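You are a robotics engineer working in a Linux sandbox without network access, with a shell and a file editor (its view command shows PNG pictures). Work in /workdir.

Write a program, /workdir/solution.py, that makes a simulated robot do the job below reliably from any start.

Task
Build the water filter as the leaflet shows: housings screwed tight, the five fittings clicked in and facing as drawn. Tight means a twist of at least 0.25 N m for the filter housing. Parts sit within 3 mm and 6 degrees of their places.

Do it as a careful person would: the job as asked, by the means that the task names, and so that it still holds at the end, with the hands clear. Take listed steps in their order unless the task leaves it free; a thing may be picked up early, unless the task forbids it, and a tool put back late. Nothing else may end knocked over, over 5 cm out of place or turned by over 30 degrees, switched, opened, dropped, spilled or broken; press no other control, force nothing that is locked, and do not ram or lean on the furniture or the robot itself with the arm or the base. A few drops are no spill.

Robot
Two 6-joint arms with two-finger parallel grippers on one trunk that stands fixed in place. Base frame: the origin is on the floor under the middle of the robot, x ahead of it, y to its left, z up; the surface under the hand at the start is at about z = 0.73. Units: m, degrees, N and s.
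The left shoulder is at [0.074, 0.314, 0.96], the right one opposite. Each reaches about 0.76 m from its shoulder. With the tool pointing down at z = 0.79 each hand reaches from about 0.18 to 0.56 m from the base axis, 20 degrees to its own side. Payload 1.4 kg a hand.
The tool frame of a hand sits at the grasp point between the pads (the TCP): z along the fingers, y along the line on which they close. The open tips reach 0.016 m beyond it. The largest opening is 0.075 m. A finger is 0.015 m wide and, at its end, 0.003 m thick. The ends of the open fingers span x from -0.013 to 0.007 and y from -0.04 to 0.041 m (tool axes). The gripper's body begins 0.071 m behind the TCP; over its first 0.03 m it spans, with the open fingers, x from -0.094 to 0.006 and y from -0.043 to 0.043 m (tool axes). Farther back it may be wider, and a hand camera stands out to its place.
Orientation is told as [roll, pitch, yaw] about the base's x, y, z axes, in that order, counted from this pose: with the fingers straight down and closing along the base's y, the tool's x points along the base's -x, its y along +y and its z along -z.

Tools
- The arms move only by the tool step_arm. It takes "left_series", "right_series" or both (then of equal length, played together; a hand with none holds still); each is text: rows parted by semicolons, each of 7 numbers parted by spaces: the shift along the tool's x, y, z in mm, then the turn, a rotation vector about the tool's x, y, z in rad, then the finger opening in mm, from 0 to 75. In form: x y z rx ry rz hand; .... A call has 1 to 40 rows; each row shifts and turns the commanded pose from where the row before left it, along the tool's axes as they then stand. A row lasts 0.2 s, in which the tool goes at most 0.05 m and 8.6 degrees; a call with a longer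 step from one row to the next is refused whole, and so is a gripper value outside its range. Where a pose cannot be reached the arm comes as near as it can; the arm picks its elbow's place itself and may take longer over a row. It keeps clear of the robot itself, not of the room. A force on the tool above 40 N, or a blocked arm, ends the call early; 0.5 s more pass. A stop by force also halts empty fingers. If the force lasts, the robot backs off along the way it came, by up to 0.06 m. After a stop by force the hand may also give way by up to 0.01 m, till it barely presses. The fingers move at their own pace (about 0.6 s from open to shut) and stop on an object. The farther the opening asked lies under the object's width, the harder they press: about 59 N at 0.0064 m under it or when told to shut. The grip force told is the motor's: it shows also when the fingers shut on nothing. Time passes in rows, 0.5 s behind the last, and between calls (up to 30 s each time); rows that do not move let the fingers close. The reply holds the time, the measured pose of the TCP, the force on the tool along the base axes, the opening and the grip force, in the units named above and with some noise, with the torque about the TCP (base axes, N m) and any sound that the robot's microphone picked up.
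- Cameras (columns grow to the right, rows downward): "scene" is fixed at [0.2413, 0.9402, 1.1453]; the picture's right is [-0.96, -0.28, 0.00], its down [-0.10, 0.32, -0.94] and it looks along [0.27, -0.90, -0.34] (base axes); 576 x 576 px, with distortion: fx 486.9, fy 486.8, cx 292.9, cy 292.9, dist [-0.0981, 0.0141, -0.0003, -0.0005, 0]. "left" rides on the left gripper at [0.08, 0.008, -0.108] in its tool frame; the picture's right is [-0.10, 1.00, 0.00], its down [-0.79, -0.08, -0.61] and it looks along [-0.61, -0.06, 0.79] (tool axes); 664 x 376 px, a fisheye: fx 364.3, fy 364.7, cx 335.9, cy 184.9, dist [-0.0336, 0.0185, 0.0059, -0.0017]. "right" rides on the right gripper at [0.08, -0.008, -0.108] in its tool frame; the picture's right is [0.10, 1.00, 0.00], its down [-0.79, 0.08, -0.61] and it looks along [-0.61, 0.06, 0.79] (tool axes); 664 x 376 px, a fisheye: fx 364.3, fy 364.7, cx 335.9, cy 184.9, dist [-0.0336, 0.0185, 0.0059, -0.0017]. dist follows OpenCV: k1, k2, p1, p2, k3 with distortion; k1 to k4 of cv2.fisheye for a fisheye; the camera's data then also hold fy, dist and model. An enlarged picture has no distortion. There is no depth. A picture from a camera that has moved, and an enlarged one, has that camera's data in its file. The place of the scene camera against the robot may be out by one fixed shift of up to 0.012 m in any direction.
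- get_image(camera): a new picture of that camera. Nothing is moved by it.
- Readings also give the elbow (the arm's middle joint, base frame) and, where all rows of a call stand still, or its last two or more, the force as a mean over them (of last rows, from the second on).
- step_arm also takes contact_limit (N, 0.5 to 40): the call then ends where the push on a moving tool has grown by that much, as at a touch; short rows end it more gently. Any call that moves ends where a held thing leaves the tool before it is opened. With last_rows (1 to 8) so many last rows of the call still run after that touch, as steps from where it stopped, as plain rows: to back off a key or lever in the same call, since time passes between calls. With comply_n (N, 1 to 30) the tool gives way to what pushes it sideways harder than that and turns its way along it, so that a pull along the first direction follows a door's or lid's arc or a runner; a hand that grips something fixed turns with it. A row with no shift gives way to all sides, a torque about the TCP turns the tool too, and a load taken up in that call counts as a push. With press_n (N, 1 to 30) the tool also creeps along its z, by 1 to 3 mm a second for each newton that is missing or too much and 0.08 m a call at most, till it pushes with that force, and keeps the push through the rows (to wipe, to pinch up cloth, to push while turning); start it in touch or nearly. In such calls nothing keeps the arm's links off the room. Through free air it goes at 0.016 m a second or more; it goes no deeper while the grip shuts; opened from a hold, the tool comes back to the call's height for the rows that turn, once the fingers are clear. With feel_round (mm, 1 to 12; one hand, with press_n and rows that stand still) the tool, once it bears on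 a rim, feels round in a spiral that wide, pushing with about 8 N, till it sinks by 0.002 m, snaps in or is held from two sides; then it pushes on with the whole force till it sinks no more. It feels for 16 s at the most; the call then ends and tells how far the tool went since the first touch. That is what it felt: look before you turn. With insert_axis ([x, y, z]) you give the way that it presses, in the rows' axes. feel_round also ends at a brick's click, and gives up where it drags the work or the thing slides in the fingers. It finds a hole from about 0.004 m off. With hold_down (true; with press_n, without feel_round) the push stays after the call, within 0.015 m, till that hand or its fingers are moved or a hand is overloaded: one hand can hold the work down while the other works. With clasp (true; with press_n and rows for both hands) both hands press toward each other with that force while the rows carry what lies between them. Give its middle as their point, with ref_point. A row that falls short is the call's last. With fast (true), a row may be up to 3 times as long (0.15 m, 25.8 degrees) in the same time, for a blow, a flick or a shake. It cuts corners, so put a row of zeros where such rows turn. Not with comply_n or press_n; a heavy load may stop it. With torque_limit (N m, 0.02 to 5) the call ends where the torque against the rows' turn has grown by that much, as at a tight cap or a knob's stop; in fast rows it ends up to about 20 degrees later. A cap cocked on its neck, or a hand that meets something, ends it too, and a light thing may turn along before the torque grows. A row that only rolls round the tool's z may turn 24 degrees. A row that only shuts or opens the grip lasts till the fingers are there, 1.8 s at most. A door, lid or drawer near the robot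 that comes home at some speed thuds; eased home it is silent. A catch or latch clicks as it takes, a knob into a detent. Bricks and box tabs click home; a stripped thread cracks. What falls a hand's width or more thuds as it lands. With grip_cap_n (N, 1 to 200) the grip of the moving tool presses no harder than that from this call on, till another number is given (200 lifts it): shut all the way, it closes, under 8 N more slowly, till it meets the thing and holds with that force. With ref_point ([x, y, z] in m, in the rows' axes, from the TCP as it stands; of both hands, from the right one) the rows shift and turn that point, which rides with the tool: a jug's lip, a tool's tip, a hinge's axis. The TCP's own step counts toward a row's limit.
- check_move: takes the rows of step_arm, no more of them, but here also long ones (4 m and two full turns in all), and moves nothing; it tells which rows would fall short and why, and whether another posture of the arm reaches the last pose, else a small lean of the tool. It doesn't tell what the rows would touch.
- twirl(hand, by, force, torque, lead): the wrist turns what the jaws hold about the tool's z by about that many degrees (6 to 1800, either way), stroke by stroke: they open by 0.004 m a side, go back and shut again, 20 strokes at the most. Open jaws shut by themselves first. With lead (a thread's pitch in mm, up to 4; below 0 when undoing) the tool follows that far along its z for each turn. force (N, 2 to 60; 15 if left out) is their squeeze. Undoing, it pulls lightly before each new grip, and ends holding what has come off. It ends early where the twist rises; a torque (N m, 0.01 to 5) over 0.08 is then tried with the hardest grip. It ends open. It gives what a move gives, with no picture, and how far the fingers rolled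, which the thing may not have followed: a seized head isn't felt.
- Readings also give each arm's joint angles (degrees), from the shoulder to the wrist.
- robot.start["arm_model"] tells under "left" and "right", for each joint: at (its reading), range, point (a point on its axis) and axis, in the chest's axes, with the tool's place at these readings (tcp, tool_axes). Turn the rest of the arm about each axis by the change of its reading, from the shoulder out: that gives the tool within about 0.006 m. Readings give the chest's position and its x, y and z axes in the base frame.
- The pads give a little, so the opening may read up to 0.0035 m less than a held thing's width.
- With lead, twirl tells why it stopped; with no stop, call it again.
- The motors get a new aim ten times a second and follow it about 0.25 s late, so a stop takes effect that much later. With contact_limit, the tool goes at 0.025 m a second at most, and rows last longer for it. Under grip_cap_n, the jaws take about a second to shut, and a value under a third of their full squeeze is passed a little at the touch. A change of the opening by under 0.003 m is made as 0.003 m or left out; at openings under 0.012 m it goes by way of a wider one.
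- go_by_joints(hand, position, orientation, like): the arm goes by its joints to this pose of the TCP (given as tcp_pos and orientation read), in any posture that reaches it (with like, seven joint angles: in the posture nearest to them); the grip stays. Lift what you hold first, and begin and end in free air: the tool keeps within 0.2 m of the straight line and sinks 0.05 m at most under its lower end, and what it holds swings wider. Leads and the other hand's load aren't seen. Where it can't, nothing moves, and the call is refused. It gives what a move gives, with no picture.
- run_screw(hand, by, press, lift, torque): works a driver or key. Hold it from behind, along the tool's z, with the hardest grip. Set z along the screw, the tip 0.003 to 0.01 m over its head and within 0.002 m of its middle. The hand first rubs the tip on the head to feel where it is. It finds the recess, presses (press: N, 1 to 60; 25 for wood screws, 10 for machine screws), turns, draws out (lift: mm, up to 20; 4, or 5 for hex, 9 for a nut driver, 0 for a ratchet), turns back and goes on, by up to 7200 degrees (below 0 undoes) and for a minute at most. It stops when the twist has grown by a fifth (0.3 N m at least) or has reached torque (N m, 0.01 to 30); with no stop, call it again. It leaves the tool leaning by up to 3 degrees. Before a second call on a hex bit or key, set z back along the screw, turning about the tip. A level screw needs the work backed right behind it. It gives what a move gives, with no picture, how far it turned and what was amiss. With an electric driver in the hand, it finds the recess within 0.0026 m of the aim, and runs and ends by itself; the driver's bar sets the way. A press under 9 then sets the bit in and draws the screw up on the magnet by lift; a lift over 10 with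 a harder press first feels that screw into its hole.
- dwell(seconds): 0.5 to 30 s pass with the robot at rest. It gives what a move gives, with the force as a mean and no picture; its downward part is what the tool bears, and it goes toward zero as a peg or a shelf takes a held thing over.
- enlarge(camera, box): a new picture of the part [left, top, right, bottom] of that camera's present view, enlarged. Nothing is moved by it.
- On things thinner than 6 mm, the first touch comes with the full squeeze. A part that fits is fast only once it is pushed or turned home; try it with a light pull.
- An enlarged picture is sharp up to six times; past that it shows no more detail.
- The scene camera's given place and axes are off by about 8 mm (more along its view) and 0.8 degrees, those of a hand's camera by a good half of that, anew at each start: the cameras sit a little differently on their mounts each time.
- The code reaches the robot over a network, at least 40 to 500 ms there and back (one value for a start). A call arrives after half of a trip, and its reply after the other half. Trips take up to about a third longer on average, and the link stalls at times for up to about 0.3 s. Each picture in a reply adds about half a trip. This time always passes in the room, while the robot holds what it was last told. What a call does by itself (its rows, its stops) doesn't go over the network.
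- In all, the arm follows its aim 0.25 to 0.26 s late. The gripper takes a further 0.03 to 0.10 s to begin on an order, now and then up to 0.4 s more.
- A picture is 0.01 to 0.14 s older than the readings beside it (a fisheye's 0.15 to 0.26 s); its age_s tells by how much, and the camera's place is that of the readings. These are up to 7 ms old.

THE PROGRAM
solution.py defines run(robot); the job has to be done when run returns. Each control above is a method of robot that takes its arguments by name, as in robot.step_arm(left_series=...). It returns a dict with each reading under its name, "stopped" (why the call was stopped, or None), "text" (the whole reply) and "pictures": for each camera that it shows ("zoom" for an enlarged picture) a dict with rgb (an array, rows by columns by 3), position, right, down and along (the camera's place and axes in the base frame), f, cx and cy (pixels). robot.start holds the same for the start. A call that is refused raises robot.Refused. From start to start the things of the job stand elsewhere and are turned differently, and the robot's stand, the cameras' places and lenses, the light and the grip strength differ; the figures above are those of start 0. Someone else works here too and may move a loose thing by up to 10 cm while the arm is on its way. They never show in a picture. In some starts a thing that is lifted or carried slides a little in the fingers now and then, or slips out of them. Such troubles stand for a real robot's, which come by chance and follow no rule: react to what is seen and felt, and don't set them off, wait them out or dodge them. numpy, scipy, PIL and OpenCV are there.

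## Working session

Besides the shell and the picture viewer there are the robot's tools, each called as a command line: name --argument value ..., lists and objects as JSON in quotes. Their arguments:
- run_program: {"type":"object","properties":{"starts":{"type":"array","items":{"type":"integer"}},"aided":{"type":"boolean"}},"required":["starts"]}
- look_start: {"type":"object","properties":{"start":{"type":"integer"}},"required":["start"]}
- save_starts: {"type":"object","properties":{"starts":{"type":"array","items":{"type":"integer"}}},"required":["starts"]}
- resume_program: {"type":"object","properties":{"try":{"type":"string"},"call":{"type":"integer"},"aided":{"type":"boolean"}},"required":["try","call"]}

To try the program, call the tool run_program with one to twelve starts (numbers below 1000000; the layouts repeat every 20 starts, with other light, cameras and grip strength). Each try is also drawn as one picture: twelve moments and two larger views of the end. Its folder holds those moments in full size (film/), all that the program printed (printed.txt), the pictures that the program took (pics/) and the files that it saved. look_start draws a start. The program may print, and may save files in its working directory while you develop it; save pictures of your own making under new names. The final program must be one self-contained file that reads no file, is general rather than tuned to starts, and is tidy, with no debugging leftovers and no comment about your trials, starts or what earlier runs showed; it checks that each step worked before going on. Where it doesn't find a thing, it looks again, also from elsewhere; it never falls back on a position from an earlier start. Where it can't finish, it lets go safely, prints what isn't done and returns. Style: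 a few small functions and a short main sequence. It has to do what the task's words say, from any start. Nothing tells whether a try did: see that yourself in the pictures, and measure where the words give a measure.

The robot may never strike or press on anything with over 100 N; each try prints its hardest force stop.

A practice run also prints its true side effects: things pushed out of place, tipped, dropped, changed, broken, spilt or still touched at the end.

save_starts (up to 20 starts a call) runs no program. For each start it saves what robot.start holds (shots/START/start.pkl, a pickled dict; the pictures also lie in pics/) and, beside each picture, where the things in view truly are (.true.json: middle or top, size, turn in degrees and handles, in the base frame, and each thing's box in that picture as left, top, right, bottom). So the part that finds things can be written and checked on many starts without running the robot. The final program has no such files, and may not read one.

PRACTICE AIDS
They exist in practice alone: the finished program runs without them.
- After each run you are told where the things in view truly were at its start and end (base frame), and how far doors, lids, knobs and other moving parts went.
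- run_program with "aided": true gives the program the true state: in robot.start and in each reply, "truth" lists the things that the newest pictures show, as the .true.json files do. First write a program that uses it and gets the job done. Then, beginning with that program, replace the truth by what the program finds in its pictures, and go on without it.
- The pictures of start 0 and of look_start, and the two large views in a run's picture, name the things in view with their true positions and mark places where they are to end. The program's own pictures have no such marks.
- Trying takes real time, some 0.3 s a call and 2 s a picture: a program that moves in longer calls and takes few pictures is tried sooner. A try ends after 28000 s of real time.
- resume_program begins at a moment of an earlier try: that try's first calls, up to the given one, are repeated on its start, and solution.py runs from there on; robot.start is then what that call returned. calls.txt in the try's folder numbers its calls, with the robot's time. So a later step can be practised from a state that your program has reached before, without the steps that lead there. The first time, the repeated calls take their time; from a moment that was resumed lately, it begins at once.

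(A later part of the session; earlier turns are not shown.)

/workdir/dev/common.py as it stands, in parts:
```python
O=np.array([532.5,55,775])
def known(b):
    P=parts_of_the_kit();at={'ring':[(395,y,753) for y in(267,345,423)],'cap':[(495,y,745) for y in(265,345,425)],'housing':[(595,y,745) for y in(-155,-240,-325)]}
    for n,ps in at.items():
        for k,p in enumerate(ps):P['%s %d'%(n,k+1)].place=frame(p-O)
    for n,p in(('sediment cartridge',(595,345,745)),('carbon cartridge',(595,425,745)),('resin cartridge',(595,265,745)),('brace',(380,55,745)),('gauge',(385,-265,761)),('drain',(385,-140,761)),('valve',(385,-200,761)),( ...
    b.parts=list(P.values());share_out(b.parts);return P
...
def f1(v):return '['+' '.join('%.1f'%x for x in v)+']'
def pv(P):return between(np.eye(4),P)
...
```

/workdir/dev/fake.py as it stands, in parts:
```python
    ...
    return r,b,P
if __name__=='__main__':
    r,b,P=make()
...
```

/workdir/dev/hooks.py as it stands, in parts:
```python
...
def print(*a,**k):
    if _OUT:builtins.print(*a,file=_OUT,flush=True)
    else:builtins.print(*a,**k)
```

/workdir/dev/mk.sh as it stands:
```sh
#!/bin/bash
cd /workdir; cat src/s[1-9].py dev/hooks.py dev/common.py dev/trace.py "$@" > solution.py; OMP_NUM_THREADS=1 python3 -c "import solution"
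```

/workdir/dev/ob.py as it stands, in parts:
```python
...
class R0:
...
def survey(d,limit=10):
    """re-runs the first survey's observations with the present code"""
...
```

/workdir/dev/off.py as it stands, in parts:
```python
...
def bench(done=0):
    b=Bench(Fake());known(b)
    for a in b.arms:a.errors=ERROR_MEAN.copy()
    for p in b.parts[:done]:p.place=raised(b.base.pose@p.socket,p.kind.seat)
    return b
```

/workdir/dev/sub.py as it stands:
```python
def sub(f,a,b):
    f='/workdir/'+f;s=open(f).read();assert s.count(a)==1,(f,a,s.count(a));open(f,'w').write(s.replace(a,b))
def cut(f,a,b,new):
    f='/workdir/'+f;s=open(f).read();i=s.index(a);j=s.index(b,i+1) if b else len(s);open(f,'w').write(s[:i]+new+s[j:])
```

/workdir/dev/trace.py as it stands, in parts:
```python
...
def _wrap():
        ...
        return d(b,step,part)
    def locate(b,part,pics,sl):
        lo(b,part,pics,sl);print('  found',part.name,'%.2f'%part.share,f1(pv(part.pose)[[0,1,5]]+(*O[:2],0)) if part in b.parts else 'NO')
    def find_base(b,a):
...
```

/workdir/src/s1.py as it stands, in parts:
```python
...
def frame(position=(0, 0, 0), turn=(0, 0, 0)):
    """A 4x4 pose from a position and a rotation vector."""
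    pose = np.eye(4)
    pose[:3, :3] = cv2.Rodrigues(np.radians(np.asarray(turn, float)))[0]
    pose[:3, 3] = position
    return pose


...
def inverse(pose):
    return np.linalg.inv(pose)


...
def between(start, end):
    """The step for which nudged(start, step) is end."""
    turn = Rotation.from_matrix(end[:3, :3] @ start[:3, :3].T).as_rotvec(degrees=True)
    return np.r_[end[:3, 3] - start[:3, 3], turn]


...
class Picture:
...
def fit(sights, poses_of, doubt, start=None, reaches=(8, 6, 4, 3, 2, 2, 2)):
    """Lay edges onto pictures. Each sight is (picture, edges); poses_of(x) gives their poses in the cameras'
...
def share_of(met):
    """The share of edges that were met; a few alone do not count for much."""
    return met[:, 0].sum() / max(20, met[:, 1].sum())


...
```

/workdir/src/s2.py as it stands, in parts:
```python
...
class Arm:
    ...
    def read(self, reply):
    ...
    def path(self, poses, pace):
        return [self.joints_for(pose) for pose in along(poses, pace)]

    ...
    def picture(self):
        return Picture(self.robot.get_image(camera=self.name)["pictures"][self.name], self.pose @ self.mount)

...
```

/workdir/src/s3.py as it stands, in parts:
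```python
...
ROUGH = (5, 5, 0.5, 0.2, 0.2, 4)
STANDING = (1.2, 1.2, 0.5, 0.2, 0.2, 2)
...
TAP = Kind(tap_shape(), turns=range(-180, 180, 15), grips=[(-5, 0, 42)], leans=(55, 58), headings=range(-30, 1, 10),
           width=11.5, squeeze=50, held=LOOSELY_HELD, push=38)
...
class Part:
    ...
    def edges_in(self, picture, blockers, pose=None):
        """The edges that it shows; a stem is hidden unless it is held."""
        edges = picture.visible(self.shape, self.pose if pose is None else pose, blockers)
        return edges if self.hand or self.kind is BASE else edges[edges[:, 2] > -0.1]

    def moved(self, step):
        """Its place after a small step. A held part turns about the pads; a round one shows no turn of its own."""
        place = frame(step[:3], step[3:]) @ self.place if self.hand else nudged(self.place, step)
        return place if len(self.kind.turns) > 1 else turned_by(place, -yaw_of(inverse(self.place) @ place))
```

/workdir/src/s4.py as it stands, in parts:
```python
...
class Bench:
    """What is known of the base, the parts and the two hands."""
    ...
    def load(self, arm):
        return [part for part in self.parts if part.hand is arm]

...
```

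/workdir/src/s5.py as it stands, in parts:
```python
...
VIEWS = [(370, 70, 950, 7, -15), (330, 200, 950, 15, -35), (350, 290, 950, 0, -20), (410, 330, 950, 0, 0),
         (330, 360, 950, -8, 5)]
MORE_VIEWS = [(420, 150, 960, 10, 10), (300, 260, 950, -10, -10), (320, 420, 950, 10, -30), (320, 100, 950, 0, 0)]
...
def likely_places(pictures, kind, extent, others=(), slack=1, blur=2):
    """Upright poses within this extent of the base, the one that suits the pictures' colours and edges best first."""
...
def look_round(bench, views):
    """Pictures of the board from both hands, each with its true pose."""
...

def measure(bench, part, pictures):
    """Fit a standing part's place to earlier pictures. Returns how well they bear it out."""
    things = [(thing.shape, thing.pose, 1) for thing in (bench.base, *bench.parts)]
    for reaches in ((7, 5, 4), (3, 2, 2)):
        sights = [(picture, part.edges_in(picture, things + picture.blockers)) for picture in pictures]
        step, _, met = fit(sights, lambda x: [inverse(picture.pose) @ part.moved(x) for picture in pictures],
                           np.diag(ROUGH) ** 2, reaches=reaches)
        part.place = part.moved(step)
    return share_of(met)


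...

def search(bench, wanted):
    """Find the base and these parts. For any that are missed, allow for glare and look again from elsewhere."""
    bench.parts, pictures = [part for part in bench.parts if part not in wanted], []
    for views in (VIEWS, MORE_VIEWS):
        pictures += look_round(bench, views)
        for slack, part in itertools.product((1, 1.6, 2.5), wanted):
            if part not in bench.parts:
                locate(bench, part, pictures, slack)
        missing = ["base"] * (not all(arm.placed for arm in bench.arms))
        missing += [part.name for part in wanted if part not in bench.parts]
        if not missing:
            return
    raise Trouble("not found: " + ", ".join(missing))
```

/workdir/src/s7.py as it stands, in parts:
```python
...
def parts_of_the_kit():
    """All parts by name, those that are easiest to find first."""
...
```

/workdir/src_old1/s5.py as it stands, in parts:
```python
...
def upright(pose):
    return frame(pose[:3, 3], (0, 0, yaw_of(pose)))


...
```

View /tmp/m.png

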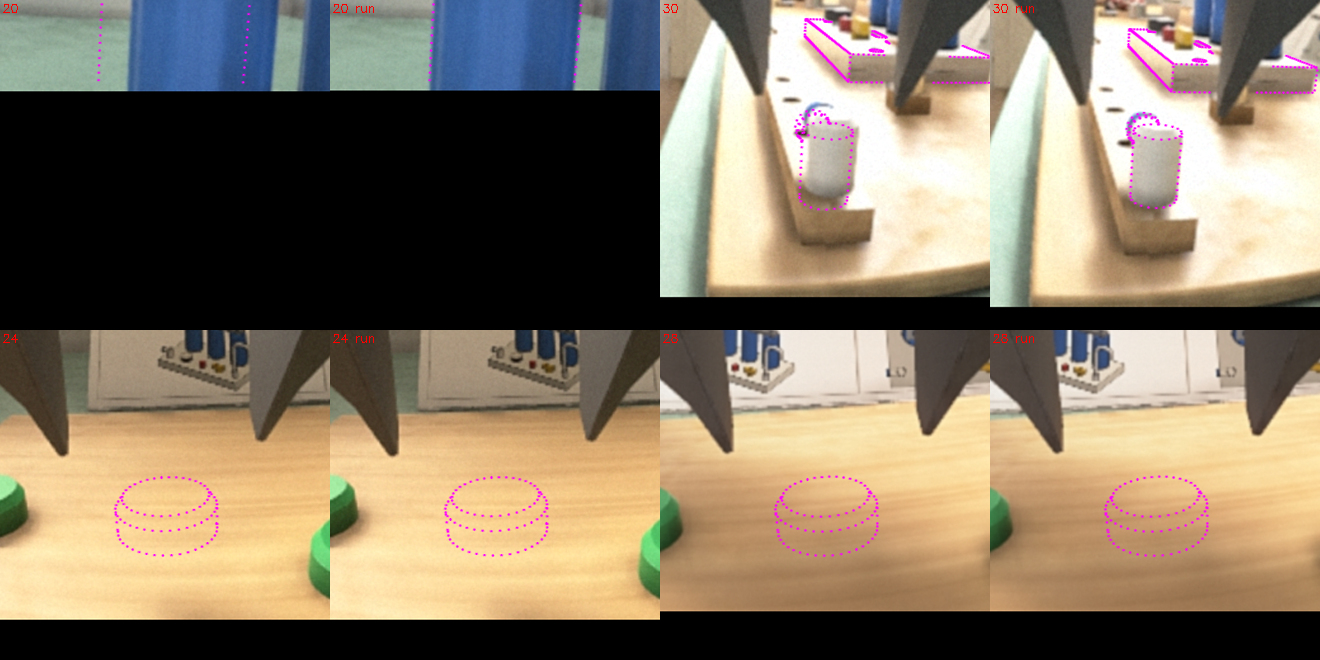

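```bash
cd /workdir; export OMP_NUM_THREADS=1; cat dev/tapscan.py; cat dev/hooks.py dev/common.py | head -120; grep -h "found tap" runs/045_start*/out.txt
```

```text
exec(open('/workdir/dev/ob.py').read())
for d in sorted(glob.glob('runs/%s_*'%sys.argv[1]+'')):
    OB=pickle.load(open(d+'/obs.pkl','rb'));T=[o for o in OB if o['tag']=='trial' and o['arms']==['right']][-3:]
    out=[]
    for o in T[:3]:
        p=pics_of(o)[0];ys=np.arange(-16,16.1,.5);e=p.visible(TAP.shape,PORTS[4],p.blockers);e=e[e[:,1]<-25]
        for blur in(1,2):
            s=edge_scores(p,e,np.array([inverse(p.pose)@turned_by(PORTS[4],y) for y in ys]),blur)
            pk=[i for i in range(1,len(s)-1) if s[i]>s[i-1] and s[i]>=s[i+1]];pk.sort(key=lambda i:-s[i]);out.append(' '.join('%.1f(%.0f)'%(ys[i],100*s[i]) for i in pk[:2]))
    print(d[9:],' | '.join(out))
# ---- development hooks
import os,pickle,time,base64,zlib,traceback
np.set_printoptions(precision=2,suppress=True,linewidth=220)
LOG=[]
class Spy:
    def __init__(s,robot):s.r=robot;s.start=dict(robot.start,pictures=robot.start.get('pictures') or pickle.load(open('/workdir/shots/7/start.pkl','rb'))['pictures']);s.Refused=robot.Refused;s.n=0;s.last=robot.start;s.truth=robot.start.get('truth')
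    def __getattr__(s,k):
        f=getattr(s.r,k)
        def g(**a):
            r=f(**a);s.n+=1;s.last=r
            if r.get('truth'):s.truth=r['truth']
            extra={k2:v for k2,v in r.items() if k2 not in('pictures','truth','text','stopped','clock','taken','stops so far') and not k2.startswith(('left_','right_','chest','left joints','right joints')) }
            if extra or r.get('stopped'):print('  #',s.n,(r.get('stopped') or '')[:70],str(extra)[:260])
            LOG.append(dict(n=s.n,call=k,args=a,r={k2:v for k2,v in r.items() if k2 not in('pictures','text')}))
            return r
        return g
def truth(robot,name,near):
    c=[t for t in robot.truth or[] if name in t['name']]
    if not c:return None
    t=min(c,key=lambda t:np.linalg.norm(np.array(t['centre'])*1000-near))
    return 'T%d,%d,%d/%s/%s'%(*(np.array(t['centre'])*1000-O).round(),t.get('yaw'),t.get('tilt'))
def snap(robot,picture,tag,sets=()):
    im=cv2.resize(np.ascontiguousarray(picture.data['rgb']),None,fx=2,fy=2,interpolation=cv2.INTER_CUBIC)
    cols=[(255,0,255),(0,255,255),(255,255,0),(255,0,0),(0,255,0)]
    for i,(e,pose) in enumerate(sets):
        for u in picture.project(carry(inverse(picture.pose)@pose,e[:,:3])):cv2.circle(im,tuple(np.round(((u+.5)*2-.5)*16).astype(int).tolist()),12,cols[i%5],-1,cv2.LINE_AA,4)
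    cv2.imwrite('v%04d_%s.jpg'%(robot.n,tag.replace(' ','_')),im[::-1,::-1,::-1],[1,88])

import builtins
_OUT=open('out.txt','w') if not os.path.exists('solution.py') or not os.path.exists('src') else None
def print(*a,**k):
    if _OUT:builtins.print(*a,file=_OUT,flush=True)
    else:builtins.print(*a,**k)
O=np.array([532.5,55,775])
def known(b):
    P=parts_of_the_kit();at={'ring':[(395,y,753) for y in(267,345,423)],'cap':[(495,y,745) for y in(265,345,425)],'housing':[(595,y,745) for y in(-155,-240,-325)]}
    for n,ps in at.items():
        for k,p in enumerate(ps):P['%s %d'%(n,k+1)].place=frame(p-O)
    for n,p in(('sediment cartridge',(595,345,745)),('carbon cartridge',(595,425,745)),('resin cartridge',(595,265,745)),('brace',(380,55,745)),('gauge',(385,-265,761)),('drain',(385,-140,761)),('valve',(385,-200,761)),('elbow',(385,-330,761)),('tap',(479,-175,761))):P[n].place=frame(p-O)
    b.parts=list(P.values());share_out(b.parts);return P
def save(b,tag):pickle.dump(state(b),open('state_%s.pkl'%tag,'wb'))
def state(b):
    r=b.left.robot
    return dict(arms=[{k:v for k,v in a.__dict__.items() if k not in('robot','lens','reply','picture')} for a in b.arms],parts={p.name:{k:(v.name if isinstance(v,Arm) else v) for k,v in p.__dict__.items() if k not in('kind','shape')} for p in b.parts},n=r.n)
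def load(b,path):
    st=pickle.load(open('/workdir/runs/'+path,'rb'));P=known(b);b.left.robot.n=st['n']
    for a,d in zip(b.arms,st['arms']):a.__dict__.update(d);a.weight=weight_levers(a.joints,a.side)
    if 'base' in st:
        for a in b.arms:a.errors=a.errors-np.r_[O,np.zeros(21)];a.adrift=False;a.placed=a is b.left
        for n,d in st['parts'].items():
            if n[:3] in('rin','cap','sed','car','res'):
                p=P[n[:-1]+' %d'%(int(n[-1])+1) if n[-1].isdigit() else n+' cartridge'];p.place=frame(-O)@d['place'] if n[:3]!='rin' else p.goal;p.spread=SEATED
        return P
    for p in b.parts:
        p.__dict__.update(st['parts'][p.name])
        if p.hand:p.hand=getattr(b,p.hand)
    return P
TN={'tap':'spout','rin':'sealing','sed':'sediment','car':'carbon','res':'resin','cap':'cap','hou':'housing','bra':'brace','gau':'gauge','dra':'drain','elb':'elbow','val':'valve'}
def tr(b,part):return truth(b.left.robot,TN[part.name[:3]],part.pose[:3,3]+O)
def f1(v):return '['+' '.join('%.1f'%x for x in v)+']'
def pv(P):return between(np.eye(4),P)
def auto(robot):
    import glob,re
    c=[]
    for f in glob.glob('/workdir/runs/*/out.txt'):
        for tag,t in re.findall(r'STEP (\S+) call \d+ t(\d+)',open(f).read()):
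            if abs(int(t)-robot.start['clock'])<2.5:
                p=f.split('/')[-2]+'/state_%s.pkl'%tag;st=pickle.load(open('/workdir/runs/'+p,'rb'))
                c.append((sum(np.abs(d['joints']-np.delete(robot.start[d['name']+'_joint angles'],2)).sum() for d in st['arms']),p,tag))
    e,p,tag=min(c);print('RESUME',p,'%.1f'%e);b=Bench(robot);P=load(b,p)
    steps=steps_of_the_leaflet(P);k=['%s_%s'%(s.__name__,q.name.replace(' ','')) for s,q in steps].index(tag)
    return b,P,steps[k:]
def carry_on(robot):
    b,P,steps=auto(robot)
    for s,p in steps[:globals().get('NSTEPS')]:
        try:do(b,s,p)
        except Trouble as t:print('GAVE UP',t);clear_hands(b)
    clear_hands(b)
  found tap 0.76 [479.2 -174.9 0.6]
  found tap 0.70 [479.3 -175.1 154.3]
  found tap 0.78 [479.6 -175.0 0.4]
  found tap 0.63 [480.5 -175.2 14.1]
  found tap 0.73 [479.7 -175.3 0.1]
  found tap 0.76 [479.2 -175.0 0.7]
  found tap 0.68 [479.8 -175.2 -0.8]
  found tap 0.62 NO
  found tap 0.62 NO
  found tap 0.62 NO
  found tap 0.62 NO
  found tap 0.62 NO
  found tap 0.62 NO
  found tap 0.78 [479.4 -174.6 0.8]
  found tap 0.62 NO
  found tap 0.62 NO
  found tap 0.62 NO
  found tap 0.62 NO
  found tap 0.62 NO
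  found tap 0.62 NO
  found tap 0.62 NO
  found tap 0.62 NO
  found tap 0.62 NO
  found tap 0.62 [478.6 -176.2 0.0]
  found tap 0.71 [479.2 -175.4 0.1]
```

```bash
cd /workdir; export OMP_NUM_THREADS=1; cat > /tmp/c.py <<'E'
import sys,time;sys.path.insert(0,'/workdir/dev')
from ob import *
C={}
for d in sorted(glob.glob('runs/045_*')):
    b,pics,sh=survey(d,18 if d[-2:] in('29','27','30') else 10)
    C[d[-2:]]=[(p.data,p.pose,p.blockers) for p in pics];print(d,sh,flush=True)
pickle.dump(C,open('/tmp/surv.pkl','wb'))
E
python3 /tmp/c.py
cat > /tmp/d.py <<'E'
import sys,time;sys.path.insert(0,'/workdir/dev')
from ob import *
C=pickle.load(open('/tmp/surv.pkl','rb'))
def pics_for(k,n=10):
    out=[]
    for data,pose,bl in C[k][:n]:p=Picture(data,pose);p.blockers=bl;out.append(p)
    return out
def meas(bench,part,pictures):
    things = [(thing.shape, thing.pose, 1) for thing in (bench.base, *bench.parts)]
    for reaches in ((7, 5, 4), (3, 2, 2)):
        sights = [(picture, part.edges_in(picture, things + picture.blockers)) for picture in pictures]
        step, _, met = fit(sights, lambda x: [inverse(picture.pose) @ part.moved(x) for picture in pictures],np.diag(ROUGH) ** 2, reaches=reaches)
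        part.place = part.moved(step)
    return met
if __name__=='__main__':
  for k in C:
    pics=pics_for(k);b=Bench(R0);P=known(b);tap=P['tap'];true=tap.place;b.parts=[p for p in b.parts if p.name not in('tap','elbow')]
    g=likely_places(pics,TAP,(150,450),[b.base,*b.parts],1)[:24];out=[]
    for i,pose in enumerate(g):
        tap.place=pose;met=meas(b,tap,pics);out.append((share_of(met),met[:,0].sum(),i,pv(tap.place)[[0,1,5]]+(*O[:2],0)))
    tap.place=true;met=meas(b,tap,pics)
    print(k,'TRUE %.2f %d'%(share_of(met),met[:,0].sum()),f1(pv(tap.place)[[0,1,5]]+(*O[:2],0)),' '.join('%.2f/%d'%(h/max(c,1),c) for h,c in met if c>5))
    print('    ',' | '.join('%.2f %d #%d %s'%(s,h,i,f1(v)) for s,h,i,v in sorted(out,key=lambda e:-e[0])[:4]),flush=True)
E
python3 /tmp/d.py
```

```text
runs/045_start20 ['0.91', '0.86', '0.88', '0.89', '0.88', '0.89', '0.82', '0.89', '0.86', '0.89']
runs/045_start21 ['0.90', '0.86', '0.97', '0.89', '0.91', '0.90', '0.88', '0.88', '0.87', '0.89']
runs/045_start22 ['0.88', '0.84', '0.91', '0.88', '0.89', '0.90', '0.86', '0.92', '0.88', '0.89']
runs/045_start23 ['0.85', '0.80', '0.88', '0.84', '0.82', '0.87', '0.83', '0.95', '0.87', '0.87']
runs/045_start24 ['0.89', '0.86', '0.86', '0.84', '0.82', '0.84', '0.83', '0.88', '0.85', '0.82']
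runs/045_start25 ['0.88', '0.83', '0.89', '0.87', '0.87', '0.87', '0.88', '0.90', '0.84', '0.88']
runs/045_start26 ['0.87', '0.84', '0.84', '0.84', '0.81', '0.83', '0.67', '0.90', '0.73', '0.82']
runs/045_start27 ['0.91', '0.87', '0.92', '0.88', '0.88', '0.88', '0.80', '0.84', '0.86', '0.83', '0.89', '0.93', '0.89', '0.89', '0.86', '0.90', '0.78', '0.89']
runs/045_start28 ['0.85', '0.84', '0.87', '0.85', '0.83', '0.89', '0.84', '0.96', '0.86', '0.87']
runs/045_start29 ['0.84', '0.80', '0.78', '0.81', '0.78', '0.79', '0.58', '0.68', '0.68', '0.65', '0.83', '0.73', '0.77', '0.83', '0.80', '0.74', '0.50', '0.80']
runs/045_start30 ['0.89', '0.81', '0.77', '0.84', '0.83', '0.84', '0.75', '0.85', '0.82', '0.81', '0.88', '0.72', '0.83', '0.86', '0.84', '0.91', '0.69', '0.89']
runs/045_start31 ['0.88', '0.85', '0.73', '0.83', '0.84', '0.80', '0.70', '0.88', '0.82', '0.76']
20 TRUE 0.76 386 [479.3 -174.9 0.8] 0.76/77 0.76/84 0.72/87 0.81/88 0.77/87 0.77/65 0.64/14
     0.75 379 #0 [479.2 -174.9 0.6] | 0.68 274 #21 [479.2 -174.7 111.2] | 0.68 267 #7 [479.3 -174.7 125.9] | 0.66 304 #11 [479.5 -174.5 48.4]
21 TRUE 0.79 389 [479.4 -175.0 0.9] 0.81/81 0.78/84 0.71/87 0.83/88 0.86/88 0.74/51 0.66/7
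     0.70 267 #23 [479.3 -175.1 154.3] | 0.68 248 #19 [479.3 -175.0 127.8] | 0.68 260 #21 [479.6 -175.2 167.2] | 0.68 258 #16 [479.7 -175.1 92.0]
22 TRUE 0.78 391 [479.8 -175.0 0.6] 0.76/81 0.63/85 0.76/87 0.82/88 0.85/88 0.84/62 0.96/7
     0.78 393 #0 [479.6 -175.0 0.4] | 0.68 263 #19 [479.5 -174.9 112.1] | 0.67 304 #20 [479.6 -174.7 48.1] | 0.67 255 #16 [479.7 -175.2 125.2]
23 TRUE 0.71 358 [479.6 -175.5 -0.2] 0.65/85 0.68/85 0.62/87 0.76/88 0.75/88 0.77/63 0.92/7
     0.69 352 #0 [479.5 -175.6 -0.6] | 0.64 311 #11 [480.5 -175.2 14.0] | 0.59 299 #22 [480.5 -175.1 -13.5] | 0.58 288 #15 [480.6 -175.0 -30.0]
24 TRUE 0.74 339 [480.0 -175.1 0.7] 0.71/53 0.77/84 0.74/69 0.67/88 0.82/83 0.79/58 0.55/18
     0.72 330 #0 [479.6 -175.3 0.2] | 0.70 308 #8 [480.2 -175.1 15.7] | 0.63 259 #5 [480.8 -174.9 -136.7] | 0.61 253 #18 [480.4 -174.8 -124.5]
25 TRUE 0.78 389 [479.2 -174.9 1.0] 0.76/78 0.77/85 0.72/87 0.83/88 0.81/88 0.77/57 0.74/12
     0.77 387 #0 [479.2 -175.0 0.7] | 0.69 271 #20 [479.2 -175.0 92.4] | 0.69 254 #18 [479.2 -175.0 138.6] | 0.68 324 #2 [479.6 -174.8 12.5]
26 TRUE 0.68 333 [480.1 -175.1 -0.0] 0.70/69 0.74/85 0.66/87 0.61/88 0.67/88 0.74/60 0.86/6
     0.68 330 #0 [479.9 -175.2 -0.8] | 0.68 254 #14 [480.1 -174.7 112.6] | 0.66 251 #5 [480.1 -174.8 126.3] | 0.64 266 #4 [480.1 -174.8 77.9]
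27 TRUE 0.71 334 [479.3 -175.2 0.4] 0.75/81 0.70/85 0.66/88 0.70/68 0.73/88 0.72/57
     0.62 293 #0 [480.7 -176.5 -0.1] | 0.58 266 #1 [479.6 -174.9 13.2] | 0.53 247 #11 [480.2 -175.1 -14.5] | 0.47 240 #6 [479.5 -175.2 -77.7]
28 TRUE 0.79 343 [479.4 -174.5 1.1] 0.88/15 0.73/84 0.80/87 0.85/88 0.83/88 0.72/60 0.81/6
     0.78 336 #0 [479.4 -174.6 0.8] | 0.70 265 #3 [479.4 -174.7 77.8] | 0.67 279 #10 [479.7 -174.7 17.7] | 0.66 288 #7 [479.5 -174.8 -14.2]
29 TRUE 0.57 271 [480.4 -175.5 -0.8] 0.59/55 0.43/85 0.59/87 0.58/88 0.53/88 0.74/65 0.37/7
     0.56 267 #0 [480.8 -175.2 1.1] | 0.54 228 #14 [480.7 -175.2 125.2] | 0.53 226 #15 [480.6 -175.2 92.3] | 0.53 240 #16 [480.9 -175.0 33.5]
30 TRUE 0.72 355 [479.6 -175.2 0.4] 0.70/70 0.77/83 0.65/87 0.76/88 0.70/88 0.76/63 0.92/7
     0.70 341 #0 [479.4 -175.3 -0.7] | 0.61 247 #15 [480.8 -174.6 140.3] | 0.61 280 #11 [480.9 -174.8 17.0] | 0.60 289 #3 [480.8 -174.7 -14.9]
Still running in the background as job /tmp/bash_jobs.1000/39f3bc368108 (pid 9954).
```

```bash
cd /workdir; export OMP_NUM_THREADS=1; python3 - <<'E'
import sys;sys.path.insert(0,'dev')
from sub import sub,cut
cut('src/s5.py','def measure(','def search(','''def measure(bench, part, pose, pictures):
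    """Fit a standing part to earlier pictures, from this pose on.
    Returns the share of its edges that were met, how much evidence that is, and the pose found."""
    things = [(thing.shape, thing.pose, 1) for thing in (bench.base, *bench.parts)]
    part.place, part.spread = pose, STANDING
    for reaches in ((7, 5, 4), (3, 2, 2)):
        sights = [(picture, part.edges_in(picture, things + picture.blockers)) for picture in pictures]
        step, _, met = fit(sights, lambda x: [inverse(picture.pose) @ part.moved(x) for picture in pictures],
                           np.diag(ROUGH) ** 2, reaches=reaches)
        part.place = part.moved(step)
    return share_of(met), met.sum(0) @ (1, -0.4), part.place


def locate(bench, part, pictures, slack, least):
    """Add a part to the bench if the pictures show one of its kind that is not known yet."""
    last, tries = part.place, []
    guesses = likely_places(pictures, part.kind, (150, 450), [bench.base, *bench.parts], slack)[:24]
    for pose in guesses if last is None else [upright(last), *guesses]:
        tries.append(measure(bench, part, pose, pictures))
        if len(tries) > 5 and max(share for share, _, _ in tries) > 0.7:
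            break
    best = max(tries, key=lambda entry: entry[0], default=(0, 0, last))
    if best[0] > least - 0.1:
        facings = [measure(bench, part, frame(best[2][:3, 3], (0, 0, turn)), pictures) for turn in part.kind.turns]
        best = max(best, *facings, key=lambda entry: entry[1])
    part.share, part.place = best[0], best[2] if best[0] > least else last
    bench.parts += [part] * (best[0] > least)


''')
sub('src/s5.py','''    for views in (VIEWS, MORE_VIEWS):
        pictures += look_round(bench, views)
        for slack, part in itertools.product((1, 1.6, 2.5), wanted):
            if part not in bench.parts:
                locate(bench, part, pictures, slack)
''','''    for views, shares in ((VIEWS, [0.62]), (MORE_VIEWS, [0.62, 0.54, 0.46])):
        pictures += look_round(bench, views)
        for least, slack, part in itertools.product(shares, (1, 1.6, 2.5), wanted):
            if part not in bench.parts:
                locate(bench, part, pictures, slack, least)
''')
sub('dev/trace.py','def locate(b,part,pics,sl):\n        lo(b,part,pics,sl)','def locate(b,part,pics,*sl):\n        lo(b,part,pics,*sl)')
E
sed -i 's/bench.parts += \[part\] \* (best\[0\] > least)/if part.share > least:\n        bench.parts.append(part)/' src/s5.py
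dev/mk.sh; cat > /tmp/e.py <<'E'
exec(open('/tmp/d.py').read().split("if __name__")[0])
import builtins
S.print=lambda *a,**k:None
for k in sys.argv[1:] or C:
    t=time.process_time();b=Bench(R0);T=known(b);b.parts=[];P=parts_of_the_kit();out=[]
    for n,shares in((10,[.62]),(18,[.62,.54,.46])):
        pics=pics_for(k,n)
        for least in shares:
          for sl in(1,1.6,2.5):
            for p in P.values():
                if p not in b.parts:
                    S.locate(b,p,pics,sl,least)
                    if p in b.parts:
                        e=min((between(q.pose,p.pose) for q in T.values() if q.name[:3]==p.name[:3]),key=lambda e:np.hypot(*e[:2]))
                        if np.hypot(*e[:2])>1.5 or abs(e[5])>3 and len(p.kind.turns)>1 or p.share<.68 or n>10 or sl>1:out.append('%s %.2f %s n%d s%.1f'%(p.name[:7],p.share,f1(e[[0,1,5]]),n,sl))
        if len(b.parts)==len(P):break
    print(k,len(b.parts),'cpu%.0f'%(time.process_time()-t),' | '.join(out),flush=True)
E
timeout 570 python3 /tmp/e.py 21 23 27 29 26 31
```

```text
21 18 cpu82 
23 18 cpu106 housing 0.83 [1.0 -1.5 -0.0] n10 s1.0 | cap 1 0.89 [0.2 1.8 0.0] n10 s1.0 | carbon  0.89 [0.5 1.8 0.0] n10 s1.0 | ring 1 0.77 [-1.4 1.2 -0.0] n10 s1.0
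27 18 cpu90 housing 0.80 [0.0 -1.9 -0.0] n10 s1.0 | cap 3 0.89 [0.6 1.6 0.0] n10 s1.0 | carbon  0.89 [0.5 1.5 0.0] n10 s1.0 | ring 1 0.77 [-1.1 1.1 -0.0] n10 s1.0
```

```bash
cd /workdir; export OMP_NUM_THREADS=1; cp solution.py /tmp/solution_e.py; (python3 /tmp/e.py 29 26 31 > /tmp/e.out 2>&1 &) ; grep -h "STEP fit_ring" runs/045_start2[0-3]/out.txt | head -4; sed -n '/STEP click_in_tap/,$p' runs/045_start24/out.txt | cut -c1-220; sed -n '/STEP face_by_touch/,$p' runs/045_start2[0258]/out.txt runs/045_start3*/out.txt | grep -A14 "STEP face_by" | cut -c1-200 | head -0; for s in 20 22 25 28 30 31; do echo == $s; sed -n '/STEP face_by_touch/,$p' runs/045_start$s/out.txt | cut -c1-200; done
```

```text
STEP fit_ring_ring2 call 30 t82 cpu105
STEP fit_ring_ring3 call 60 t148 cpu108
STEP fit_ring_ring1 call 86 t206 cpu110
STEP fit_ring_ring1 call 30 t80 cpu104
STEP click_in_tap call 979 t2262 cpu213
    push 981 -10 [-0.2 0.5 2.3 -0.1 -0.6 -0.3] 
  # 982  {'heard': 'snap'}
    push 983 -24 [0.2 -0.5 -1.1 0.0 -0.3 -0.8] snap
 987 leave b0.97 [-0.3 -0.3 -0.2] tap 0.62 d[0.1 -0.4 -0.3] at[-45.4 -122.4 -0.3 -0.9 0.8 -8.2]  w25.9
STEP face_by_touch_tap call 988 t2279 cpu214
HOLD tap right z 106 lean 30 head 90 spin 0 mark -14.9
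 991 seize b0.88 [0.4 -1.0 -0.5] tap 0.90 d[0.4 -0.0 -0.2] at[-45.1 -122.4 -0.5 -0.6 0.2 -7.4]  w56.9
    ~ 997 face_by_touch 83 [-7.6 1.2 -0.0] M -0.04 w11.2
    ~ 998 face_by_touch 83 [-14.3 1.2 0.0] M 0.12 w11.5
    ~ 999 face_by_touch 83 [-20.1 1.0 0.7] M 0.25 w11.9
    ~ 1000 face_by_touch 83 [-24.9 1.3 1.7] M 0.25 w11.9
    ~ 1001 face_by_touch 83 [-28.3 1.2 2.4] M 0.31 w11.9
    ~ 1002 face_by_touch 83 [-30.5 1.0 3.4] M 0.28 w11.9
    ~ 1003 face_by_touch 83 [-31.4 1.3 5.0] M 0.29 w11.9
 1009 leave b0.96 [-0.6 0.2 -0.9] tap 0.71 d[0.5 -0.0 -0.4] at[-45.0 -122.0 -0.4 -0.2 -0.1 -1.1]  w25.2
The filter is built.
END t2346 cpu215
== 20
STEP face_by_touch_tap call 1049 t2376 cpu224
HOLD tap right z 106 lean 30 head 90 spin 0 mark -11.0
 1052 seize b0.92 [-2.9 -2.5 0.2] tap 0.56 d[-0.0 0.1 -0.9] at[-45.5 -121.9 -0.9 -0.1 0.3 -5.4]  w56.0
    ~ 1059 face_by_touch 85 [-2.7 -1.0 -0.5] M 0.02 w11.2
    ~ 1060 face_by_touch 85 [-5.5 -1.0 -0.5] M 0.04 w11.2
    ~ 1061 face_by_touch 85 [-8.3 -0.8 -0.6] M 0.18 w11.4
 1066 leave b0.99 [-0.6 -3.4 0.4] tap 0.80 d[-0.1 -0.1 -0.4] at[-45.6 -122.1 -0.4 -0.4 0.1 -0.9]  w25.2
The filter is built.
END t2438 cpu225
== 22
STEP face_by_touch_tap call 926 t2274 cpu203
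HOLD tap right z 106 lean 30 head 90 spin 0 mark -11.3
 929 seize b0.90 [-0.1 -1.8 -0.3] tap 0.93 d[-0.3 0.0 -1.0] at[-45.7 -121.9 -0.7 -0.4 0.2 -2.6]  w57.0
    ~ 935 face_by_touch 88 [-2.8 -1.9 -0.5] M -0.05 w11.2
    ~ 936 face_by_touch 88 [-5.8 -1.4 -0.6] M -0.04 w11.2
    ~ 937 face_by_touch 88 [-8.5 -1.4 -0.4] M -0.02 w11.4
    ~ 938 face_by_touch 88 [-11.3 -1.2 -0.6] M 0.08 w11.4
    ~ 939 face_by_touch 88 [-14.1 -1.1 -0.5] M 0.13 w11.5
    ~ 940 face_by_touch 88 [-17.1 -1.0 -0.5] M 0.22 w11.5
    ~ 941 face_by_touch 88 [-19.7 -1.1 -0.3] M 0.2 w11.7
    ~ 942 face_by_touch 88 [-22.6 -1.1 -0.6] M 0.28 w11.8
 948 leave b0.97 [-0.2 -1.6 -0.4] tap 0.81 d[0.0 -0.0 -0.4] at[-45.5 -122.0 -0.4 0.2 -1.1 3.1]  w25.8
The filter is built.
END t2347 cpu204
== 25
STEP face_by_touch_tap call 1020 t2436 cpu201
HOLD tap right z 106 lean 30 head 90 spin 0 mark -17.6
 1023 seize b0.87 [0.6 -4.1 1.0] tap 0.80 d[-0.1 0.0 -1.0] at[-45.6 -121.9 -0.6 -0.5 -0.2 -1.8]  w56.8
    ~ 1030 face_by_touch 88 [-3.1 0.9 -0.3] M -0.02 w11.2
    ~ 1031 face_by_touch 88 [-5.8 1.1 -0.4] M 0.08 w11.4
    ~ 1032 face_by_touch 88 [-8.7 1.2 -0.5] M 0.07 w11.6
    ~ 1033 face_by_touch 88 [-11.7 1.4 -0.4] M 0.21 w11.6
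    ~ 1034 face_by_touch 88 [-14.6 1.6 -0.2] M 0.19 w11.6
    ~ 1035 face_by_touch 88 [-17.4 1.5 -0.3] M 0.23 w11.6
    ~ 1036 face_by_touch 88 [-19.4 1.7 0.1] M 0.29 w11.8
 1042 leave b0.98 [0.0 -0.4 0.6] tap 0.73 d[0.1 -0.1 -0.3] at[-45.4 -122.1 -0.3 -0.1 -0.8 1.5]  w25.6
The filter is built.
END t2506 cpu203
== 28
STEP face_by_touch_tap call 941 t2172 cpu217
HOLD tap right z 106 lean 30 head 90 spin 0 mark -15.9
 944 seize b0.94 [0.3 -1.1 0.3] tap 0.87 d[-0.2 -0.0 -0.8] at[-45.8 -122.0 -0.5 -0.5 -0.2 0.2]  w56.8
 953 leave b0.96 [0.0 -0.4 0.1] tap 0.87 d[-0.2 -0.1 -0.2] at[-45.7 -122.1 -0.2 -0.3 -0.4 0.8]  w25.2
The filter is built.
END t2224 cpu218
== 30
STEP face_by_touch_tap call 976 t2206 cpu397
HOLD tap right z 106 lean 30 head 90 spin 0 mark -13.4
 979 seize b0.88 [0.8 -3.0 -0.5] tap 0.85 d[-0.1 0.1 -0.7] at[-45.5 -122.0 -0.9 -0.9 0.2 -0.8]  w57.0
 986 leave b0.96 [1.0 -1.6 -0.1] tap 0.82 d[0.1 0.1 -0.7] at[-45.4 -121.9 -0.7 -0.8 0.0 -0.8]  w25.4
The filter is built.
END t2255 cpu398
== 31
STEP face_by_touch_tap call 998 t2614 cpu228
HOLD tap right z 106 lean 30 head 90 spin 0 mark -9.3
 1001 seize b0.85 [-0.0 -0.7 -0.1] tap 0.77 d[-0.4 0.0 -0.4] at[-45.8 -122.2 -0.6 -1.0 1.7 -7.6]  w57.0
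 1008 leave b0.94 [-0.0 -0.3 0.0] tap 0.85 d[0.1 -0.0 -0.5] at[-45.4 -122.0 -0.5 -0.6 0.1 1.4]  w25.7
The filter is built.
END t2666 cpu229
```

```bash
cd /workdir; ls runs | sed 's/_start.*//' | sort | uniq -c | tail -22 | tr '\n' ' '; ls dev; cat dev/sum.sh
```

```text
      1 024       1 025       1 026       1 027       3 028       1 029       2 030       2 031       1 032       1 033       1 034       1 035       1 036      12 037       2 038       6 039       8 040       6 041       6 042       2 043       3 044      12 045 NOTES.md
base.py
blk.py
blk2.py
blk3.py
cal1.py
cal2.pkl
cal2.py
common.py
crop.py
dbg.py
e1.py
e10.py
e11.py
e12.py
e13.py
e14.py
e15.py
e16.py
e17.py
e18.py
e19.py
e2.py
e20.py
e21.py
e22.py
e23.py
e24.py
e3.py
e4.py
e5.py
e6.py
e7.py
e8.py
e9.py
elb2.py
fake.py
fing.py
geo.py
hooks.py
mk.sh
mont.py
mounts.pkl
o.sh
ob.py
off.py
ov.py
pfit.py
plot.py
replay.py
steps.py
sub.py
sum.sh
sv.py
sv2.py
sv3.py
t4.py
t5.py
t6.py
t7.py
tap2.py
tap3.py
tapfit.py
tapscan.py
trace.py
vis.py
#!/bin/bash
# per step: observations before entering / rubs, snap force, true yaw at leave
for d in /workdir/runs/$1*; do echo ${d##*/} $(awk '/^STEP (start|fit_)/{if(s&&(e>1||r>3))printf "%s:%d/%d ",s,e,r; s=$2;sub(/.*_/,"",s);e=0;r=0} / enter /{e++} /rub/{r++} /push.*snap/{printf "F%d ",-$3} END{if(e>1||r>3)printf "%s:%d/%d",s,e,r}' $d/out.txt) $(tail -1 $d/out.txt); grep -E '^(Trying|Given|GAVE|FINAL|VIEW|Traceback)|Error|stopped' $d/out.txt | cut -c1-${2:-130}; done
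```

```bash
cd /workdir; export OMP_NUM_THREADS=1; python3 - <<'E'
import pickle,numpy as np
np.set_printoptions(precision=1,suppress=True,linewidth=200)
for s,a,b in((24,991,1009),(22,929,948),(20,1052,1066)):
  print(s)
  for e in pickle.load(open('runs/045_start%d/log.pkl'%s,'rb')):
    if a<=e['n']<=b and 'right_tcp_pos' in e['r']:
        r=e['r'];print(e['n'],np.array(r['right_tcp_pos'])*1000,r['right_orientation'],r['right_ft_force'],r['right_width'])
E
ls runs/045_start24 | grep -v -E '^(v0|state)' ; ls runs/045_start24/film | tail -4; cat /tmp/e.out
```

```text
24
992 [ 477.7 -134.2  878.4] [2.9, -28.8, 81.2] [0.8, -1.0, -0.1] 0.0569
993 [ 480.5 -135.   877. ] [2.7, -29.1, 80.9] [2.3, 0.0, -0.2] 0.0569
994 [ 477.6 -135.4  876. ] [3.2, -28.5, 80.7] [-2.2, -0.8, -1.8] 0.0569
995 [ 478.2 -135.8  876.3] [3.0, -28.6, 80.9] [-1.8, -0.2, -0.7] 0.0112
996 [ 478.2 -135.8  876.3] [3.0, -28.6, 80.9] [-1.9, -0.5, 0.2] 0.0112
997 [ 478.8 -136.4  876.3] [4.5, -28.2, 80.5] [-7.4, -0.1, 0.0] 0.0112
998 [ 479.7 -136.6  876.6] [5.9, -27.5, 80.4] [-10.6, -1.3, 0.9] 0.0115
999 [ 480.5 -136.9  877.4] [6.9, -27.1, 80.4] [-10.5, -1.1, 0.6] 0.0119
1000 [ 481.7 -136.8  878.5] [7.6, -26.8, 80.4] [-13.6, -2.0, 1.2] 0.0119
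1001 [ 483.  -137.   879.3] [8.4, -26.5, 80.5] [-14.7, -0.8, 1.1] 0.0119
1002 [ 484.2 -137.2  880.3] [8.8, -26.5, 80.1] [-16.0, -1.3, 2.6] 0.0119
1003 [ 486.2 -136.9  881.9] [9.2, -26.4, 79.6] [-11.0, -1.3, 3.0] 0.0119
1004 [ 483.6 -136.4  881.7] [9.1, -26.2, 81.1] [-2.8, -0.8, -1.8] 0.0119
1005 [ 482.  -137.   880.3] [9.0, -25.9, 82.1] [-1.3, 0.5, -1.5] 0.0119
1006 [ 480.  -137.2  878.3] [8.9, -25.6, 83.4] [0.1, 0.8, -1.1] 0.0122
1007 [ 479.7 -137.2  878.4] [9.1, -25.6, 83.0] [0.7, 0.5, 0.2] 0.0252
1008 [ 480.6 -157.3  925.8] [9.7, -25.8, 82.9] [1.3, 1.9, -0.7] 0.0252
22
930 [ 484.1 -126.5  887.2] [-3.6, -31.2, 88.6] [-0.9, 0.7, -0.1] 0.057
931 [ 484.8 -128.6  885.1] [-3.3, -30.8, 88.4] [-1.3, -0.4, -1.3] 0.057
932 [ 481.3 -127.2  883. ] [-2.9, -30.8, 88.0] [-3.7, -0.3, -2.9] 0.057
933 [ 482.6 -126.2  883.3] [-3.3, -30.8, 88.4] [-0.7, -0.6, 1.3] 0.0112
934 [ 482.6 -126.2  883.3] [-3.3, -30.8, 88.4] [-0.3, 0.1, 0.4] 0.0112
935 [ 483.3 -127.8  882.3] [-2.5, -30.6, 87.8] [-6.1, -1.6, -0.7] 0.0112
936 [ 483.2 -127.1  882.1] [-1.8, -30.3, 87.8] [-6.8, -0.8, -0.3] 0.0112
937 [ 483.9 -128.2  882.1] [-1.2, -30.1, 87.5] [-9.2, -0.3, 0.3] 0.0114
938 [ 484.1 -128.3  881.8] [-0.6, -30.0, 87.4] [-9.7, -1.4, -0.6] 0.0114
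939 [ 484.2 -128.4  881.6] [0.2, -29.6, 87.5] [-11.9, -2.3, -0.1] 0.0115
940 [ 484.3 -128.4  881.5] [0.5, -29.5, 87.7] [-11.9, -2.0, 0.7] 0.0115
941 [ 484.7 -128.6  881.6] [1.0, -29.3, 87.9] [-11.0, -2.2, 0.0] 0.0117
942 [ 484.9 -128.7  881.2] [1.3, -29.1, 88.2] [-10.7, -2.1, 1.6] 0.0118
943 [ 483.2 -126.8  881.6] [1.2, -29.1, 89.1] [-5.4, -1.4, -1.2] 0.0117
944 [ 483.3 -126.8  881.8] [1.0, -29.1, 89.6] [-1.3, -0.1, 0.0] 0.0117
945 [ 483.3 -126.8  881.8] [1.0, -29.1, 89.6] [-0.5, 0.2, -0.4] 0.0117
946 [ 483.4 -126.8  881.2] [0.9, -29.1, 89.7] [-0.8, -0.1, -0.7] 0.0258
947 [ 485.4 -149.1  930.5] [0.6, -28.8, 89.9] [3.2, 0.2, 1.0] 0.0258
20
1053 [ 485.5 -121.8  885.6] [-7.2, -31.6, 90.2] [3.1, 1.4, -0.2] 0.056
1054 [ 483.6 -124.7  885.7] [-6.5, -31.5, 89.6] [3.3, 0.9, 0.1] 0.056
1055 [ 484.9 -121.9  885.4] [-6.7, -31.6, 89.9] [-0.9, 0.9, 0.2] 0.056
1056 [ 482.9 -122.7  885. ] [-6.1, -31.5, 89.5] [-1.5, -0.5, -2.4] 0.056
1057 [ 486.4 -122.6  885.6] [-7.0, -31.5, 89.9] [-0.9, 0.1, -0.8] 0.0112
1058 [ 486.4 -122.6  885.6] [-7.0, -31.5, 89.9] [0.0, -1.2, -1.2] 0.0112
1059 [ 487.3 -124.7  884.5] [-6.3, -31.2, 89.8] [-6.0, -1.3, -0.3] 0.0112
1060 [ 487.6 -124.9  884.4] [-6.0, -31.1, 89.8] [-8.7, -1.1, -1.0] 0.0112
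1061 [ 487.8 -124.9  884.2] [-5.6, -30.9, 89.8] [-6.8, -1.2, 0.6] 0.0114
1062 [ 487.3 -124.   885. ] [-5.7, -30.9, 90.4] [0.2, 0.4, -0.3] 0.0112
1063 [ 487.4 -124.2  884.9] [-5.7, -30.9, 90.5] [-1.0, -0.2, -0.4] 0.0112
1064 [ 487.5 -124.3  885. ] [-5.7, -30.9, 90.5] [-0.5, -0.2, -0.5] 0.0252
1065 [ 487.1 -146.8  933.9] [-6.2, -30.7, 90.9] [-1.6, -0.8, -0.5] 0.0252
calls.txt
film
film.png
log.pkl
obs.pkl
out.txt
pics
printed.txt
solution.py
v1009_tap_leave_r.jpg
08_1265s.png
09_1559s.png
10_1921s.png
11_2346s.png
```

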